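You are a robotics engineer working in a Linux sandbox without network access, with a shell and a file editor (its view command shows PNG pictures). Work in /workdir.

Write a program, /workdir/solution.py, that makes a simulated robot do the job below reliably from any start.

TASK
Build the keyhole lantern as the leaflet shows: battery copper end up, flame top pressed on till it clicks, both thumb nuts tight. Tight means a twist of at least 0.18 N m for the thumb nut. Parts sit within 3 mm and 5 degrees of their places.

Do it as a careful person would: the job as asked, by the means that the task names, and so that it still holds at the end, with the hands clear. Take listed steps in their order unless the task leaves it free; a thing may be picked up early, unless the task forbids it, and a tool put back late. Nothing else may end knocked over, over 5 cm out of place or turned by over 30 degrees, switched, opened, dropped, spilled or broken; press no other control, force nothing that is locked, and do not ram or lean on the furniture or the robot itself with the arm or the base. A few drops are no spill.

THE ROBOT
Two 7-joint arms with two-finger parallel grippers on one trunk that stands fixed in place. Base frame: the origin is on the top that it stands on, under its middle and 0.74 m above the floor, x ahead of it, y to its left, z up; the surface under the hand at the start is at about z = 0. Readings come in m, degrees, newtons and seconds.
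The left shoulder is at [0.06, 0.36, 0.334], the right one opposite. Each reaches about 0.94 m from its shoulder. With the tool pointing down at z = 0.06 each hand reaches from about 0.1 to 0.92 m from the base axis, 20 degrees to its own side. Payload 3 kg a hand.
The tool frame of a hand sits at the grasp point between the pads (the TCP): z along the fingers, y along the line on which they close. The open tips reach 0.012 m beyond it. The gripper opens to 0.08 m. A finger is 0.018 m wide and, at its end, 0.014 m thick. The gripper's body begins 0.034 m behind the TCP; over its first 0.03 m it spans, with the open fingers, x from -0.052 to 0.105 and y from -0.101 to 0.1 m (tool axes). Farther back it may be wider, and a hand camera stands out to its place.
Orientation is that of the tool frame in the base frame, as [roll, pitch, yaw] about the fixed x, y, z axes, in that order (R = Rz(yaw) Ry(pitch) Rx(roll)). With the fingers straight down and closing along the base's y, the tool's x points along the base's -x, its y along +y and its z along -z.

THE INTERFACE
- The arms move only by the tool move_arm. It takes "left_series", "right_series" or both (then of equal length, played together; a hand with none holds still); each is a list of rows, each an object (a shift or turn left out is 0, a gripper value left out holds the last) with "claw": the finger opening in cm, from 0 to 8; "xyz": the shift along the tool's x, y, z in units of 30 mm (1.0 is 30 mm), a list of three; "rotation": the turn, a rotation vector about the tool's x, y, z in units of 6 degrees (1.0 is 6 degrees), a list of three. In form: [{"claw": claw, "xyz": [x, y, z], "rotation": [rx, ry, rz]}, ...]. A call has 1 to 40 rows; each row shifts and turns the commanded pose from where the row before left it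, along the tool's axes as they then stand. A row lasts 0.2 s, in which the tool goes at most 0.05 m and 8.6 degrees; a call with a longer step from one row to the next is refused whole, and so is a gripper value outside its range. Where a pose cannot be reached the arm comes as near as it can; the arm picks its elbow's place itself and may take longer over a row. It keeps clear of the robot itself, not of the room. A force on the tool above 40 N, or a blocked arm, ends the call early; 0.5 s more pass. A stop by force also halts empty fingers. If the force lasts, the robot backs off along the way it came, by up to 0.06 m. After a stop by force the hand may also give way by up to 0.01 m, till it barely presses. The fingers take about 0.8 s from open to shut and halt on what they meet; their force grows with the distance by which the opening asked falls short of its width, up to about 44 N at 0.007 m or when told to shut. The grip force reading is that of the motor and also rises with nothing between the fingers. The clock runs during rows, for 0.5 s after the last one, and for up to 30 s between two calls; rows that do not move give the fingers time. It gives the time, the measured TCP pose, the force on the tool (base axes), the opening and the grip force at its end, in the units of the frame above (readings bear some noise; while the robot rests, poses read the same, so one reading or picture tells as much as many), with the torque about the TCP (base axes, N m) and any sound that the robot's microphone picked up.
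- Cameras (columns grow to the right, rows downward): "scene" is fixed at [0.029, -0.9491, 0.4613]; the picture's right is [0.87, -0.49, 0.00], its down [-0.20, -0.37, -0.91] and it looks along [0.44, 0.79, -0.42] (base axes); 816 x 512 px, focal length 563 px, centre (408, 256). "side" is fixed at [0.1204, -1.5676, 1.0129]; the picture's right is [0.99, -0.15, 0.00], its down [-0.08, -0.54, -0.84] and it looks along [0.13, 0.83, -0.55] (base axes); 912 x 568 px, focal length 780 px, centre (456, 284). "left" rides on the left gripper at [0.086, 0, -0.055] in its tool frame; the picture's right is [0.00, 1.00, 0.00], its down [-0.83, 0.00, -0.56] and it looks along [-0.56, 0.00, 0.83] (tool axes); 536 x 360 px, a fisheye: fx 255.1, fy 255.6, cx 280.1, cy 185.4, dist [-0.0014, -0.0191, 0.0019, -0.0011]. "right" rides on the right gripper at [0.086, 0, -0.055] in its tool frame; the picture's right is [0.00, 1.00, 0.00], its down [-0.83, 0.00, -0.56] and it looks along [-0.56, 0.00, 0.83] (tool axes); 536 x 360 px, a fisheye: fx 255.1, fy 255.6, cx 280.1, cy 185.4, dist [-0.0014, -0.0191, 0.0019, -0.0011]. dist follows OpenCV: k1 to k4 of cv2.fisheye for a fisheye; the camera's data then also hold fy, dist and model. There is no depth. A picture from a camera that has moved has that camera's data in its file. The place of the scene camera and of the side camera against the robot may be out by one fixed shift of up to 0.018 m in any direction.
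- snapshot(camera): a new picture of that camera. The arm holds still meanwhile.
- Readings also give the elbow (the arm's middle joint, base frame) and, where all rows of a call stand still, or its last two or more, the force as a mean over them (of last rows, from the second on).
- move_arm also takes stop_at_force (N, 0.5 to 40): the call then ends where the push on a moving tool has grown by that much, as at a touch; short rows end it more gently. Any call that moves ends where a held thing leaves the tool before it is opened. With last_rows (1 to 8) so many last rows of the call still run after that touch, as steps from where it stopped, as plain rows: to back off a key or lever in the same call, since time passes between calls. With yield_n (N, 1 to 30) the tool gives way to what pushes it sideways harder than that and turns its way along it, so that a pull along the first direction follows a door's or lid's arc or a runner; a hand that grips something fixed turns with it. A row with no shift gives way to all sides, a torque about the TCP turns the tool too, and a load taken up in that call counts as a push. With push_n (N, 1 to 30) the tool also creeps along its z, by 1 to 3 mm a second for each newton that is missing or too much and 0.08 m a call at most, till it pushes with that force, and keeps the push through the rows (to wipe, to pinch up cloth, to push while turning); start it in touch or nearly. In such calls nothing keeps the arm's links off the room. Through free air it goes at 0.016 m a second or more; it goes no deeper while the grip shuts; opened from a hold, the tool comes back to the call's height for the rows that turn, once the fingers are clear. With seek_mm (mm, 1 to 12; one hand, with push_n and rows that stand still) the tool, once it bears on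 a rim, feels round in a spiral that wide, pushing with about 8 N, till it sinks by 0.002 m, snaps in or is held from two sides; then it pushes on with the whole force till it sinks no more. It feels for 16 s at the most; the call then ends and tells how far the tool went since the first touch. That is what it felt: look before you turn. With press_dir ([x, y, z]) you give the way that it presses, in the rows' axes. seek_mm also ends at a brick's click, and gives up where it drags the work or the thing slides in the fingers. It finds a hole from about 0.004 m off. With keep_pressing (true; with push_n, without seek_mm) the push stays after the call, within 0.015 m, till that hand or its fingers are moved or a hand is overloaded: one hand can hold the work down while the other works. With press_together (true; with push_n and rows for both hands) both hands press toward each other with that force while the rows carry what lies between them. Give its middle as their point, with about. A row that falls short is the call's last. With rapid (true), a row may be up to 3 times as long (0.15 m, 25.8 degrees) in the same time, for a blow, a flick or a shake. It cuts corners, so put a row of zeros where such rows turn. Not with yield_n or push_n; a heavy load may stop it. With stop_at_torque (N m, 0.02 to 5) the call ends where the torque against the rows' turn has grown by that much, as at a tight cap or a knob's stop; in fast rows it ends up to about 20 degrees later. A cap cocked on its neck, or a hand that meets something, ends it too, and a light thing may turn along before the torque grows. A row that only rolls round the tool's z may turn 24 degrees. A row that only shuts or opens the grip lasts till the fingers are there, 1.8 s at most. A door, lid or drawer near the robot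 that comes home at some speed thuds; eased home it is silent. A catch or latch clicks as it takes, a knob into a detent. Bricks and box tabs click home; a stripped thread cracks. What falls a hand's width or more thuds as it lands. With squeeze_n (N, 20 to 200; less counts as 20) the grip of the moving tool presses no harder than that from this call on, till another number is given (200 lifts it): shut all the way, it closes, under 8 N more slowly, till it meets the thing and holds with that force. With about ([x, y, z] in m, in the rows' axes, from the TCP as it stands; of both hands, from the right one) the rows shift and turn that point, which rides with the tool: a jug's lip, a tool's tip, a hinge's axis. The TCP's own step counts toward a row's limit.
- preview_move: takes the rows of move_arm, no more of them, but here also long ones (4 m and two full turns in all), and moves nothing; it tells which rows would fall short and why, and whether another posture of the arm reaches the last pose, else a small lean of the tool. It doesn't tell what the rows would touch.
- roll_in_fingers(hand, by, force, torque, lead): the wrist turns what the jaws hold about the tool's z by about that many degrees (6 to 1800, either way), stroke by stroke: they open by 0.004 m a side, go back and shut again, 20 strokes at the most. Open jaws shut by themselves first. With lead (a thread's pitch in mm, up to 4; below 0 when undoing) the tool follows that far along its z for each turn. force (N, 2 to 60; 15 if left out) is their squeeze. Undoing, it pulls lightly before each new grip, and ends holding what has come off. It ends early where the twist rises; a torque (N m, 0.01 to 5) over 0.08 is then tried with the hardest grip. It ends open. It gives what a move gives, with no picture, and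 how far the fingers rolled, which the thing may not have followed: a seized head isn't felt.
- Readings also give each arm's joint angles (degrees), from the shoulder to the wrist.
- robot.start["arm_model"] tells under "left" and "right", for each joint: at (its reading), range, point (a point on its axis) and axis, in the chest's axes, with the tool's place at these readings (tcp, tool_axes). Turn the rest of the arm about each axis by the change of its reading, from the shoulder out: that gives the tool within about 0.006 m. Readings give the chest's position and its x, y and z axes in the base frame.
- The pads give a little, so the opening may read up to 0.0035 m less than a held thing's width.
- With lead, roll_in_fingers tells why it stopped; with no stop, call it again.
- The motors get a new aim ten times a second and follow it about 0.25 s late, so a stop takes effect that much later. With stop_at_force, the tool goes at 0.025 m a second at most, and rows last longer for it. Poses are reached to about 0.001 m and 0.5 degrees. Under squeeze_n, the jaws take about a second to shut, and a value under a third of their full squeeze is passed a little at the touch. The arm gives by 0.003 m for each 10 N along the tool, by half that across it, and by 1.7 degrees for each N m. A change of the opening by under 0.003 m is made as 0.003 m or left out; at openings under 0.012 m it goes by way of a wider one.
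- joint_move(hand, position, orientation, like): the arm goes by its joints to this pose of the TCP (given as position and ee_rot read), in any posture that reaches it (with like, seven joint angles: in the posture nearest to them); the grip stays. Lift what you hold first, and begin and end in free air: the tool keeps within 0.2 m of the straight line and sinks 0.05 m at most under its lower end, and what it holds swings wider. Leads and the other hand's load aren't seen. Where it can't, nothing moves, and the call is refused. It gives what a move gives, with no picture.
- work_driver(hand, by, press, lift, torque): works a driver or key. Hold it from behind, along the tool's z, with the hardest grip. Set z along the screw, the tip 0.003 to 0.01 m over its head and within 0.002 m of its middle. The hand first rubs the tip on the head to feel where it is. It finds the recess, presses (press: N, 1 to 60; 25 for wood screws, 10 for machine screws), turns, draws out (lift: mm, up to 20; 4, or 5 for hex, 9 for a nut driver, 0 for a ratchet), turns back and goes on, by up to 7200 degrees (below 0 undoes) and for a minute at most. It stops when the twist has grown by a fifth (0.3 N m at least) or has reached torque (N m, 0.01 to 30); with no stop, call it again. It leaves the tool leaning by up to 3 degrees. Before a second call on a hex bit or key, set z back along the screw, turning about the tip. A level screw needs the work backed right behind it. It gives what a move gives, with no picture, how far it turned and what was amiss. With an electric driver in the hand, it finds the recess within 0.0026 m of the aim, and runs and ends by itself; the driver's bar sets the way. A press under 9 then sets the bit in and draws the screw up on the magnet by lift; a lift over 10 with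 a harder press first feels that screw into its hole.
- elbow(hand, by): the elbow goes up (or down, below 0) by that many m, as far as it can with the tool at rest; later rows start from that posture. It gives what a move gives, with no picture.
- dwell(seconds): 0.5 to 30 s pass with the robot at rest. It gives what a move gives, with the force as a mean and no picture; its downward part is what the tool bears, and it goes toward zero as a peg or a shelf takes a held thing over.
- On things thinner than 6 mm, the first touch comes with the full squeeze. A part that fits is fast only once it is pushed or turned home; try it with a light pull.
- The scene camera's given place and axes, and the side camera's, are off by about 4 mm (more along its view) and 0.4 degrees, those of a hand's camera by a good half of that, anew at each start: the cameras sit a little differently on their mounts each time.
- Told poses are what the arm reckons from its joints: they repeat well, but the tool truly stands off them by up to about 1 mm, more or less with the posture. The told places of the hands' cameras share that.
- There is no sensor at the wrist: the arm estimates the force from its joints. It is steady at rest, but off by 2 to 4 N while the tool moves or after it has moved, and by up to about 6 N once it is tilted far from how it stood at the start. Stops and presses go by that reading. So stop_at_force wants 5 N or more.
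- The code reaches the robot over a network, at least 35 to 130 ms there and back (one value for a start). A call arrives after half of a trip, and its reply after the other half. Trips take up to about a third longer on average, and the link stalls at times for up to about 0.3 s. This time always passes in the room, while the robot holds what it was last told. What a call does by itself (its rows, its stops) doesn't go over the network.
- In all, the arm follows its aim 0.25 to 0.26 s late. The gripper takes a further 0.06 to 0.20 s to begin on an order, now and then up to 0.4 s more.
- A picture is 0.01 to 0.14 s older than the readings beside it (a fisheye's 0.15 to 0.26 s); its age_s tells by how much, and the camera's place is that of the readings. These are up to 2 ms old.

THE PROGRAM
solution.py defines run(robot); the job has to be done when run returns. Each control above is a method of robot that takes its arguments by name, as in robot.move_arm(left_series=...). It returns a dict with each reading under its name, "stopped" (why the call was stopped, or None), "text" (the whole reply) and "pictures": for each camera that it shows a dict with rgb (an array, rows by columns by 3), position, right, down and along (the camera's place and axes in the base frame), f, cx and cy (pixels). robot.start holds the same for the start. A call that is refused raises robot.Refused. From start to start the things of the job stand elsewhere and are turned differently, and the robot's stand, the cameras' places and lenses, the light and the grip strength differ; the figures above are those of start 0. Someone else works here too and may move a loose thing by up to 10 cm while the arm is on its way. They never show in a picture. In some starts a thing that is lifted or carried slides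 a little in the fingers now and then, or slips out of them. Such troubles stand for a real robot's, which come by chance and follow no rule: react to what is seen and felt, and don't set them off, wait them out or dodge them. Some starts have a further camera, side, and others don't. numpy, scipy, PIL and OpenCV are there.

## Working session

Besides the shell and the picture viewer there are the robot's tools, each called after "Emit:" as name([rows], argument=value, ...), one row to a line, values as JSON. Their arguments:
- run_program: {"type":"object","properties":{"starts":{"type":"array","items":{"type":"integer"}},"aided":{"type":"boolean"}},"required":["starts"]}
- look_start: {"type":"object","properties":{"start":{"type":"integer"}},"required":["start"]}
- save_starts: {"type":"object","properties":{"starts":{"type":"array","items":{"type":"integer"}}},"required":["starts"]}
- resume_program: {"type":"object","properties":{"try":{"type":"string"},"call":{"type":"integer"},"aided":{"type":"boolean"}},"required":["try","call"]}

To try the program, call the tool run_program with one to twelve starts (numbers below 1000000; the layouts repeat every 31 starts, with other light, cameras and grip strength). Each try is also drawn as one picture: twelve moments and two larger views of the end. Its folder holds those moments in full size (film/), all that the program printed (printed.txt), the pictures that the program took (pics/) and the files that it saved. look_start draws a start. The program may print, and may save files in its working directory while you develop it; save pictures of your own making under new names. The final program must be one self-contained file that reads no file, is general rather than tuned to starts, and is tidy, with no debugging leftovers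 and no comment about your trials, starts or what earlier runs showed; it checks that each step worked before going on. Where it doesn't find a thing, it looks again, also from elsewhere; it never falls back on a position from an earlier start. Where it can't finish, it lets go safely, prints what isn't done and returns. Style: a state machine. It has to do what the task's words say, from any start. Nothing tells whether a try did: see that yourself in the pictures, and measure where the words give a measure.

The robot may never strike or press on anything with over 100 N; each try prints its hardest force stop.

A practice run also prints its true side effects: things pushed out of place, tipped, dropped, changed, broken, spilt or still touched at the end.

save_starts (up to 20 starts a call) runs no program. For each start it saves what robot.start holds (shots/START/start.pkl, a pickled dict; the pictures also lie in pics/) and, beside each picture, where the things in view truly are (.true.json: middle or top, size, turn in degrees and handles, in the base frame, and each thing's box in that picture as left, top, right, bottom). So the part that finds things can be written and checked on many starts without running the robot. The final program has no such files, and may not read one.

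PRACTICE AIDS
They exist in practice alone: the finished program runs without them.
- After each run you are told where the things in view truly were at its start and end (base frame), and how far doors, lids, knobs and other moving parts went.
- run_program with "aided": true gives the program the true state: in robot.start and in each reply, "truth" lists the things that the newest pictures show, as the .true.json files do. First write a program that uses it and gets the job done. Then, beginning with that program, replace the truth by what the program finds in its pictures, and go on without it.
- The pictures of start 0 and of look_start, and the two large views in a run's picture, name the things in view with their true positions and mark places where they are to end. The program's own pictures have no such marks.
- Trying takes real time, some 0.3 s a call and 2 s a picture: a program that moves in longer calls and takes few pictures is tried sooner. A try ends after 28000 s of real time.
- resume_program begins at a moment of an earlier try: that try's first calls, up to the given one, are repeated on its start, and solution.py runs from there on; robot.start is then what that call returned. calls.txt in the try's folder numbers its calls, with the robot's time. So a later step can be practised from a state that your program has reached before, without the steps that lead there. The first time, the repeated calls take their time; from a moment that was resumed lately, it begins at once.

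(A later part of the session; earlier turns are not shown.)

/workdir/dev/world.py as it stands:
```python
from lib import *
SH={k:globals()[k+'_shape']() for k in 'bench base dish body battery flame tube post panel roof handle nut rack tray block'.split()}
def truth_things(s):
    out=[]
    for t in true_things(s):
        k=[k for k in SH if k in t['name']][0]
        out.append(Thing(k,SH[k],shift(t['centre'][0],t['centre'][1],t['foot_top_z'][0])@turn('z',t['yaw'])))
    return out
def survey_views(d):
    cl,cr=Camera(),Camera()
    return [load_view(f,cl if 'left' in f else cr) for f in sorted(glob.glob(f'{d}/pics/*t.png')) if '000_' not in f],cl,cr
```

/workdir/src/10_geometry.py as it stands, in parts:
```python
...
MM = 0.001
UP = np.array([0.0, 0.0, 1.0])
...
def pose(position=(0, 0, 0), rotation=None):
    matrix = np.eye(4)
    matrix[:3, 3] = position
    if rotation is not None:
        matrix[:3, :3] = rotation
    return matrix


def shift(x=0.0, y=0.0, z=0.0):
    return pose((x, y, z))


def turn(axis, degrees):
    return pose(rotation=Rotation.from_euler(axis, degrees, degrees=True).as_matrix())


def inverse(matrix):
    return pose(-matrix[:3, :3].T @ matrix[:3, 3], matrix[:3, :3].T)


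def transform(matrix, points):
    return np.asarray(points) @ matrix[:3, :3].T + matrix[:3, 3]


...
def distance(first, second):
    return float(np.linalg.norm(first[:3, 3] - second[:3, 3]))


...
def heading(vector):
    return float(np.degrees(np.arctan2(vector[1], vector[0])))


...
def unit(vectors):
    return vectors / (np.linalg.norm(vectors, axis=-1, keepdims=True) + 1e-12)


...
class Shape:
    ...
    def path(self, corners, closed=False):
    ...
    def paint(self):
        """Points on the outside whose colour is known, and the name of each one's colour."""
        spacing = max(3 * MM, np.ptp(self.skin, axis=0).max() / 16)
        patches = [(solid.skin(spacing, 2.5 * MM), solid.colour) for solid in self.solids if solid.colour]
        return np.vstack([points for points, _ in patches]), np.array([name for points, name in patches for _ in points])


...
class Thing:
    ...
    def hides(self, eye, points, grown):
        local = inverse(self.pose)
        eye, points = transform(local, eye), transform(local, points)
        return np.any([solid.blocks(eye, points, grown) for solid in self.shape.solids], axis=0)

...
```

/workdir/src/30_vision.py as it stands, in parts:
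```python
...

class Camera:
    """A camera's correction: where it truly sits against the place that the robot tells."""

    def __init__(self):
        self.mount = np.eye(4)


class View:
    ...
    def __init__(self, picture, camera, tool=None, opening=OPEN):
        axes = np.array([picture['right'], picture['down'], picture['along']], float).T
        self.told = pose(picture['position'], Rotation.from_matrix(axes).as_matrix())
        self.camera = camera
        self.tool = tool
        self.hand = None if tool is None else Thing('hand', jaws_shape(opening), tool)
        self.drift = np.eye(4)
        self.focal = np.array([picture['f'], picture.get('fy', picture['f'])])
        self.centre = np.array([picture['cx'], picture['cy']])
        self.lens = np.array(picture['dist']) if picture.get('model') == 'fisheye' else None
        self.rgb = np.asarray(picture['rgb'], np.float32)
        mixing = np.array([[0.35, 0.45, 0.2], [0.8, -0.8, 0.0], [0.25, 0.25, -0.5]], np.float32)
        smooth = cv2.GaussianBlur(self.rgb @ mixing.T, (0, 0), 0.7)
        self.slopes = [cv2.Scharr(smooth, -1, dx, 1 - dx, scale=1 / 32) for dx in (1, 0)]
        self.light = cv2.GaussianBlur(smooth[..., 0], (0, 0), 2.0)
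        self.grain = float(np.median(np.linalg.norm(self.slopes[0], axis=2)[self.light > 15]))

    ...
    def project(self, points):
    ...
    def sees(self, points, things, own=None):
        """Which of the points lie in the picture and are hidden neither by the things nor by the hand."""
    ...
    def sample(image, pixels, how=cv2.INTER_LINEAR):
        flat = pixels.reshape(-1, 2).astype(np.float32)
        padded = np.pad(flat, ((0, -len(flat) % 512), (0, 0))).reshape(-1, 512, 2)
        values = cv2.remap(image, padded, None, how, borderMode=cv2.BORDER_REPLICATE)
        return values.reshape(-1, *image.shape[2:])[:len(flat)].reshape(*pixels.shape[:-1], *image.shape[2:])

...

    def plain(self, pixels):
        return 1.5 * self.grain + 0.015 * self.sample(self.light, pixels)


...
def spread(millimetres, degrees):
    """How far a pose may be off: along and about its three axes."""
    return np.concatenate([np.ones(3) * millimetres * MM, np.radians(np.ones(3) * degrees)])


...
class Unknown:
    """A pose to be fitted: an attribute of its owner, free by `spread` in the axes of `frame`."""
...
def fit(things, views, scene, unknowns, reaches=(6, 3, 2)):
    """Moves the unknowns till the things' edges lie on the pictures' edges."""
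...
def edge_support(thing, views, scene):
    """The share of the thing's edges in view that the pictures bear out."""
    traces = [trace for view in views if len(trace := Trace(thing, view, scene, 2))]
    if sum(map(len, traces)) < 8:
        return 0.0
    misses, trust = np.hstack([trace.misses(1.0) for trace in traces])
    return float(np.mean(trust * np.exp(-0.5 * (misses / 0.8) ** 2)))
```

View /workdir/view/a.png

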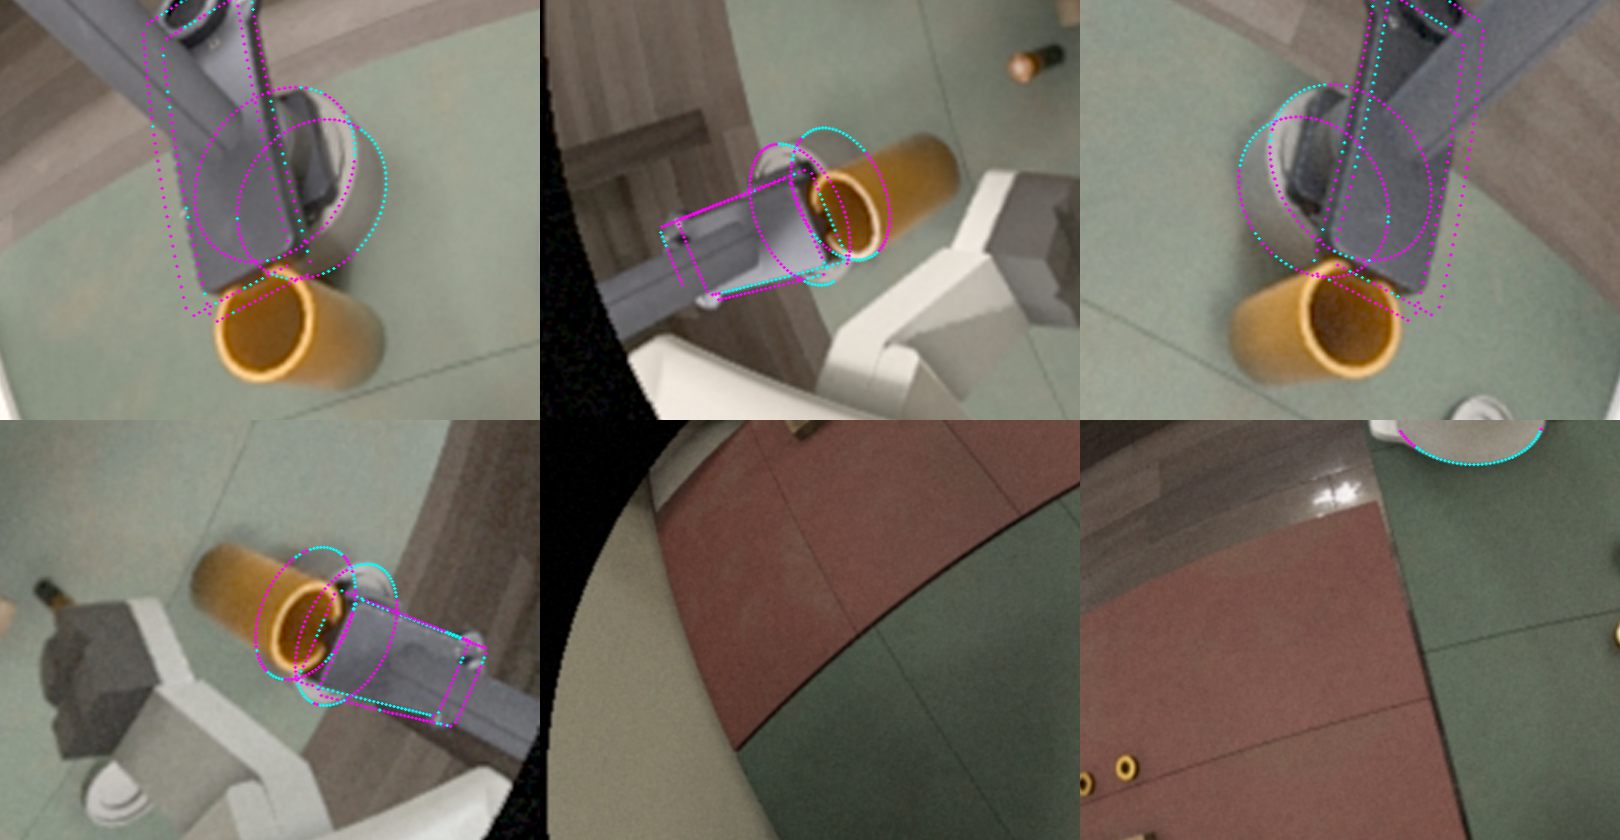

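```bash
cd /workdir
python3 - <<'E'
s=open('src/30_vision.py').read()
s=s.replace('''class Camera:
    """A camera's correction: where it truly sits against the place that the robot tells."""

    def __init__(self):
        self.mount = np.eye(4)
''','''# Each colour as log(red / green), log(blue / green) and log(green), against the bench top: means, then spreads.
COLOURS = {
    'amber': ((0.58, -0.65, -0.2), (0.2, 0.45, 0.7)),
    'black': ((0.05, -0.03, -1.0), (0.1, 0.1, 0.4)),
    'brass': ((0.29, -0.6, 0.1), (0.08, 0.28, 0.7)),
    'copper': ((0.45, -0.35, -0.1), (0.14, 0.25, 0.7)),
    'dark wood': ((0.45, -0.24, -0.7), (0.09, 0.1, 0.5)),
    'grey wood': ((0.28, -0.15, -0.2), (0.05, 0.07, 0.55)),
    'pale wood': ((0.28, -0.24, 0.1), (0.055, 0.1, 0.6)),
    'red': ((0.71, 0.0, -0.3), (0.15, 0.08, 0.5)),
    'red wood': ((0.41, -0.1, -0.15), (0.08, 0.07, 0.45)),
    'steel': ((0.12, 0.12, 0.45), (0.045, 0.065, 0.6)),
    'tan wood': ((0.35, -0.23, 0.1), (0.065, 0.08, 0.5)),
    'wax': ((0.16, -0.04, 0.3), (0.05, 0.07, 0.6)),
}


def tint(rgb):
    red, green, blue = np.moveaxis(np.log(np.maximum(rgb, 0) + 4), -1, 0)
    return np.stack([red - green, blue - green, green], axis=-1)


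def likeness(tints, colour):
    mean, deviation = np.array(COLOURS[colour], np.float32)
    return 1 / (1 + (np.square((tints - mean) / deviation).sum(axis=-1) / 6) ** 3)


class Camera:
    """What is learnt of a camera: where it truly sits against its told place, and how it shows the bench top."""

    def __init__(self):
        self.mount = np.eye(4)
        self.bench_tint = np.zeros(3, np.float32)

    def balance(self, views):
        spots = np.array(list(itertools.product(np.arange(0.1, 0.5, 0.01), np.arange(-0.5, 0.5, 0.01), [0.0])))
        tints = np.vstack([tint(view.sample(view.rgb, view.project(spots[view.sees(spots, [])]))) for view in views])
        self.bench_tint = np.median(tints[tints[:, 0] < np.percentile(tints[:, 0], 50)], axis=0)
''')
s=s.replace('''        smooth = cv2.GaussianBlur(self.rgb @ mixing.T, (0, 0), 0.7)
        self.slopes = [cv2.Scharr(smooth, -1, dx, 1 - dx, scale=1 / 32) for dx in (1, 0)]
        self.light = cv2.GaussianBlur(smooth[..., 0], (0, 0), 2.0)
''','''        self.smooth = cv2.GaussianBlur(self.rgb @ mixing.T, (0, 0), 0.7)
        self.slopes = [cv2.Scharr(self.smooth, -1, dx, 1 - dx, scale=1 / 32) for dx in (1, 0)]
        self.light = cv2.GaussianBlur(self.smooth[..., 0], (0, 0), 2.0)
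''')
s=s.replace('''    def plain(self, pixels):''','''    def tints(self, pixels):
        return tint(self.sample(self.rgb, pixels)) - self.camera.bench_tint

    def plain(self, pixels):''')
s+='''

def colour_support(thing, views, scene):
    """How well the pictures show the thing's colours where they should be."""
    local, names = thing.shape.paint
    points, scores = transform(thing.pose, local), []
    seen = [view.sees(points, [thing, *(other for other in scene if other is not thing)], own=thing) for view in views]
    for name in set(names):
        tints = np.vstack([view.tints(view.project(points[shown & (names == name)]))
                           for view, shown in zip(views, seen) if (shown & (names == name)).any()] or [np.zeros((0, 3))])
        if len(tints):
            scores.append(likeness(tints, name).mean())
    return float(np.mean(scores)) if scores else 0.0
'''
open('src/30_vision.py','w').write(s)
s=open('src/10_geometry.py').read()
s=s.replace('''        return np.vstack([points for points, _ in patches]), np.array([name for points, name in patches for _ in points])''','''        return (np.vstack([np.zeros((0, 3)), *(points for points, _ in patches)]),
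                np.array([name for points, name in patches for _ in points]))''')
open('src/10_geometry.py','w').write(s)
E
cat > src/35_search.py <<'E'


# ---------------------------------------------------------------- finding things anywhere on the bench

class Overhead:
    """The views laid over level planes, where an edge or a colour adds up only at its true height."""

    CELL, STEP, DIRECTIONS, BORDER = 2.5 * MM, 4 * MM, 12, 240

    def __init__(self, views):
        self.views = views
        self.xs, self.ys = np.arange(-0.08, 0.72, self.CELL), np.arange(-0.72, 0.72, self.CELL)
        self.layers = {}

    def layer(self, level):
        """At one height: the edges, as doubled angles, and what each view shows with its weight."""
        if level not in self.layers:
            size = len(self.ys), len(self.xs)
            coarse = [axis.reshape(-1, 4).mean(axis=1) for axis in (self.xs, self.ys)]
            points = np.stack(np.meshgrid(*coarse, [level * self.STEP], indexing='ij'), axis=-1).reshape(-1, 3)
            edges, total, shown = 0, 1e-3, []
            for view in self.views:
                offset = view.pose[:3, 3] - points
                weight = view.sees(points, []) * np.maximum(unit(offset)[:, 2], 0) ** 4
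                weight, pixels = (cv2.resize(array.astype(np.float32).reshape(len(coarse[0]), len(coarse[1]), -1), size)
                                  for array in (weight, view.project(points)))
                flat = cv2.remap(view.smooth, pixels, None, cv2.INTER_LINEAR)
                along_x, along_y = (cv2.Scharr(flat, -1, dy, 1 - dy, scale=1 / 32) for dy in (0, 1))
                doubled = np.square(along_x + 1j * along_y).sum(axis=2)
                edges += weight * doubled / (np.abs(doubled) + (2 * view.grain + 0.03 * flat[..., 0]) ** 2)
                total += weight
                shown.append((view, pixels.astype(np.float16), weight.astype(np.float16)))
            self.layers[level] = edges / total, [(view, pixels, weight / total) for view, pixels, weight in shown]
        return self.layers[level]

    def response(self, level, cue):
        """How well each cell shows a colour, given by name, or an edge, given by the number of its direction."""
        edges, shown = self.layer(level)
        if isinstance(cue, str):
            return sum(weight * likeness(view.tints(pixels), cue) for view, pixels, weight in shown)
        along = -np.exp(-2j * np.pi * cue / self.DIRECTIONS)
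        return cv2.dilate(np.maximum((edges * along).real, 0).astype(np.float32), np.ones((2, 2), np.uint8))

    @staticmethod
    def top_view(thing):
        """A few of the level edges, and of the coloured points, that show from straight above."""
        eye = np.array([0.001, 0.002, 50.0])
        outline = thing.shape.outline(transform(inverse(thing.pose), eye))
        points, tangents = transform(thing.pose, outline[:, :3]), outline[:, 3:] @ thing.pose[:3, :3].T
        shown = ~thing.hides(eye, points + UP * MM, 0.1 * MM) | ~thing.hides(eye, points + 4 * UP * MM, 0.1 * MM)
        shown &= (np.abs(tangents[:, 2]) < 0.9) & (points[:, 2] < 0.16)
        edges = list(zip(points[shown], np.arctan2(tangents[shown, 1], tangents[shown, 0])))
        local, names = thing.shape.paint
        points = transform(thing.pose, local)
        shown = ~thing.hides(eye, points + UP * MM, 0.1 * MM)
        colours = list(zip(points[shown], names[shown].tolist()))
        return [[cues[i] for i in np.unique(np.linspace(0, len(cues), count, endpoint=False).astype(int))] if cues else []
                for cues, count in ((edges, 70), (colours, 25))]

    def places(self, thing, yaws, count, allowed):
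        """The likeliest poses of a thing that rests as it does now, but shifted from the origin and turned."""
        edges, colours = self.top_view(thing)
        responses = {}

        def mean(cues, spin):
            total = np.zeros((len(self.xs), len(self.ys)), np.float32)
            for point, cue in cues:
                if not isinstance(cue, str):
                    cue = round((cue + np.radians(heading(spin[:3, 0]))) / np.pi * self.DIRECTIONS) % self.DIRECTIONS
                key = round(point[2] / self.STEP), cue
                if key not in responses:
                    responses[key] = np.pad(self.response(*key), self.BORDER)
                row, column = np.round(transform(spin, point)[:2] / self.CELL).astype(int) + self.BORDER
                total += responses[key][row:row + len(self.xs), column:column + len(self.ys)]
            return total / len(cues) if cues else 1.0

        best, best_yaw = np.zeros((2, len(self.xs), len(self.ys)), np.float32)
        for yaw in yaws:
            score = mean(edges, turn('z', yaw)) * mean(colours, turn('z', yaw))
            best_yaw[score > best] = yaw
            best = np.maximum(best, score)
        peaks = np.argwhere((best == ndimage.maximum_filter(best, 9)) & (best > 0.02))
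        peaks = sorted(peaks, key=lambda peak: -best[tuple(peak)])
        poses = (shift(self.xs[row], self.ys[column]) @ turn('z', best_yaw[row, column]) @ thing.pose for row, column in peaks)
        return list(itertools.islice(filter(allowed, poses), count))
E
cat > /tmp/z.py <<'E'
import sys; sys.path.insert(0,'dev')
from world import *
YAW=dict(bench=np.arange(-30,31,1.),base=np.arange(0,180,2.5),roof=np.arange(0,180,2.5),handle=np.arange(0,180,3),rack=np.arange(0,180,2.5),tray=np.arange(0,180,3),block=np.arange(0,90,8))
for s in map(int,sys.argv[1:]):
    V,cl,cr=survey_views(f'runs/007_start{s}')
    for c in (cl,cr): c.balance([v for v in V if v.camera is c])
    th=truth_things(s%31); O=Overhead(V); print('START',s)
    for k in 'bench base roof rack tray block handle dish body battery flame tube nut'.split():
        t0=time.time()
        P=O.places(Thing(k,SH[k],np.eye(4)),YAW.get(k,[0]),4,lambda p:True); t1=time.time()-t0
        o=''
        for p in P:
            t=Thing(k,SH[k],p); fit([t],V,[],[Unknown(t,'pose',spread((5,5,0.3),(0.05,0.05,3)))],(3,2))
            d=min([distance(t.pose,u.pose) for u in th if u.name==k],default=9.99)
            o+=f' | {min(d*1000,99):4.1f} e{edge_support(t,V,[]):.2f} c{colour_support(t,V,[]):.2f}'
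        print(f'{k:8s}{t1:4.1f}s {time.time()-t0-t1:3.1f}s',o)
E
python3 /tmp/z.py 3 6
```

```text
START 3
bench    9.8s 0.3s  | 99.0 e0.55 c0.00 | 99.0 e0.51 c0.00 | 99.0 e0.49 c0.00 | 99.0 e0.47 c0.00
base     1.4s 0.7s  | 99.0 e0.56 c0.82 | 99.0 e0.21 c0.81 | 99.0 e0.22 c0.61 | 99.0 e0.22 c0.69
roof     1.7s 0.6s  |  1.8 e0.63 c0.89 | 99.0 e0.31 c0.80 | 99.0 e0.20 c0.68 | 99.0 e0.21 c0.62
rack     1.3s 0.3s  | 99.0 e0.52 c0.75 | 99.0 e0.29 c0.58 | 99.0 e0.26 c0.60 | 99.0 e0.28 c0.71
tray     1.3s 0.2s  | 99.0 e0.60 c0.97 | 99.0 e0.23 c0.94 | 99.0 e0.30 c0.77 | 99.0 e0.25 c0.97
block    0.4s 0.2s  | 99.0 e0.74 c0.72 | 99.0 e0.19 c0.70 | 99.0 e0.26 c0.86 | 99.0 e0.19 c0.79
handle   2.0s 0.4s  |  1.4 e0.60 c0.78 | 99.0 e0.25 c0.72 | 99.0 e0.27 c0.62 | 99.0 e0.26 c0.70
dish     0.9s 0.4s  |  1.0 e0.54 c0.88 | 99.0 e0.08 c0.97 | 99.0 e0.21 c0.79 | 99.0 e0.12 c0.97
body     0.5s 0.2s  |  1.6 e0.66 c0.82 | 99.0 e0.11 c0.63 | 99.0 e0.23 c0.81 | 99.0 e0.19 c0.77
battery  0.7s 0.3s  |  2.0 e0.59 c0.81 | 99.0 e0.23 c0.45 | 99.0 e0.24 c0.51 | 99.0 e0.27 c0.50
flame    0.5s 0.3s  |  0.6 e0.55 c0.89 | 99.0 e0.25 c0.63 | 99.0 e0.19 c0.50 | 99.0 e0.22 c0.62
tube     0.3s 0.5s  |  1.6 e0.64 c0.83 | 99.0 e0.24 c0.86 | 99.0 e0.18 c0.81 | 99.0 e0.18 c0.79
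nut      0.2s 0.3s  |  1.2 e0.65 c0.85 | 99.0 e0.58 c0.68 | 99.0 e0.27 c0.87 | 99.0 e0.22 c0.91
START 6
bench    9.2s 0.4s  | 99.0 e0.74 c0.00 | 99.0 e0.59 c0.00 | 99.0 e0.58 c0.00 | 99.0 e0.56 c0.00
base     1.6s 0.6s  | 99.0 e0.69 c0.87 | 99.0 e0.22 c0.78 | 99.0 e0.24 c0.71 | 99.0 e0.18 c0.65
roof     1.9s 0.6s  |  1.5 e0.67 c0.93 | 99.0 e0.35 c0.85 | 99.0 e0.20 c0.65 | 99.0 e0.18 c0.64
rack     1.3s 0.5s  | 99.0 e0.50 c0.65 | 99.0 e0.33 c0.48 | 99.0 e0.19 c0.39 | 99.0 e0.20 c0.37
tray     1.5s 0.4s  | 99.0 e0.69 c0.95 | 99.0 e0.38 c0.72 | 99.0 e0.34 c0.71 | 99.0 e0.31 c0.68
block    0.4s 0.3s  | 99.0 e0.78 c0.83 | 99.0 e0.22 c0.63 | 99.0 e0.24 c0.37 | 99.0 e0.21 c0.80
handle   1.8s 0.4s  |  1.2 e0.73 c0.90 | 99.0 e0.18 c0.76 | 99.0 e0.23 c0.67 | 99.0 e0.19 c0.73
dish     0.8s 0.5s  |  0.7 e0.55 c0.85 | 99.0 e0.16 c0.88 | 99.0 e0.15 c0.92 | 99.0 e0.17 c0.75
body     0.4s 0.3s  |  0.7 e0.72 c0.83 | 99.0 e0.21 c0.57 | 99.0 e0.30 c0.71 | 88.5 e0.20 c0.84
battery  0.6s 0.3s  |  1.6 e0.62 c0.83 | 99.0 e0.35 c0.50 | 99.0 e0.33 c0.40 | 99.0 e0.24 c0.51
flame    0.4s 0.4s  |  1.0 e0.64 c0.91 | 79.0 e0.26 c0.62 | 99.0 e0.30 c0.64 | 99.0 e0.24 c0.70
tube     0.2s 0.5s  |  0.3 e0.70 c0.82 | 99.0 e0.16 c0.45 | 99.0 e0.19 c0.84 | 99.0 e0.14 c0.64
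nut      0.2s 0.3s  | 99.0 e0.71 c0.85 |  1.1 e0.70 c0.86 | 66.4 e0.27 c0.90 | 99.0 e0.35 c0.82
```

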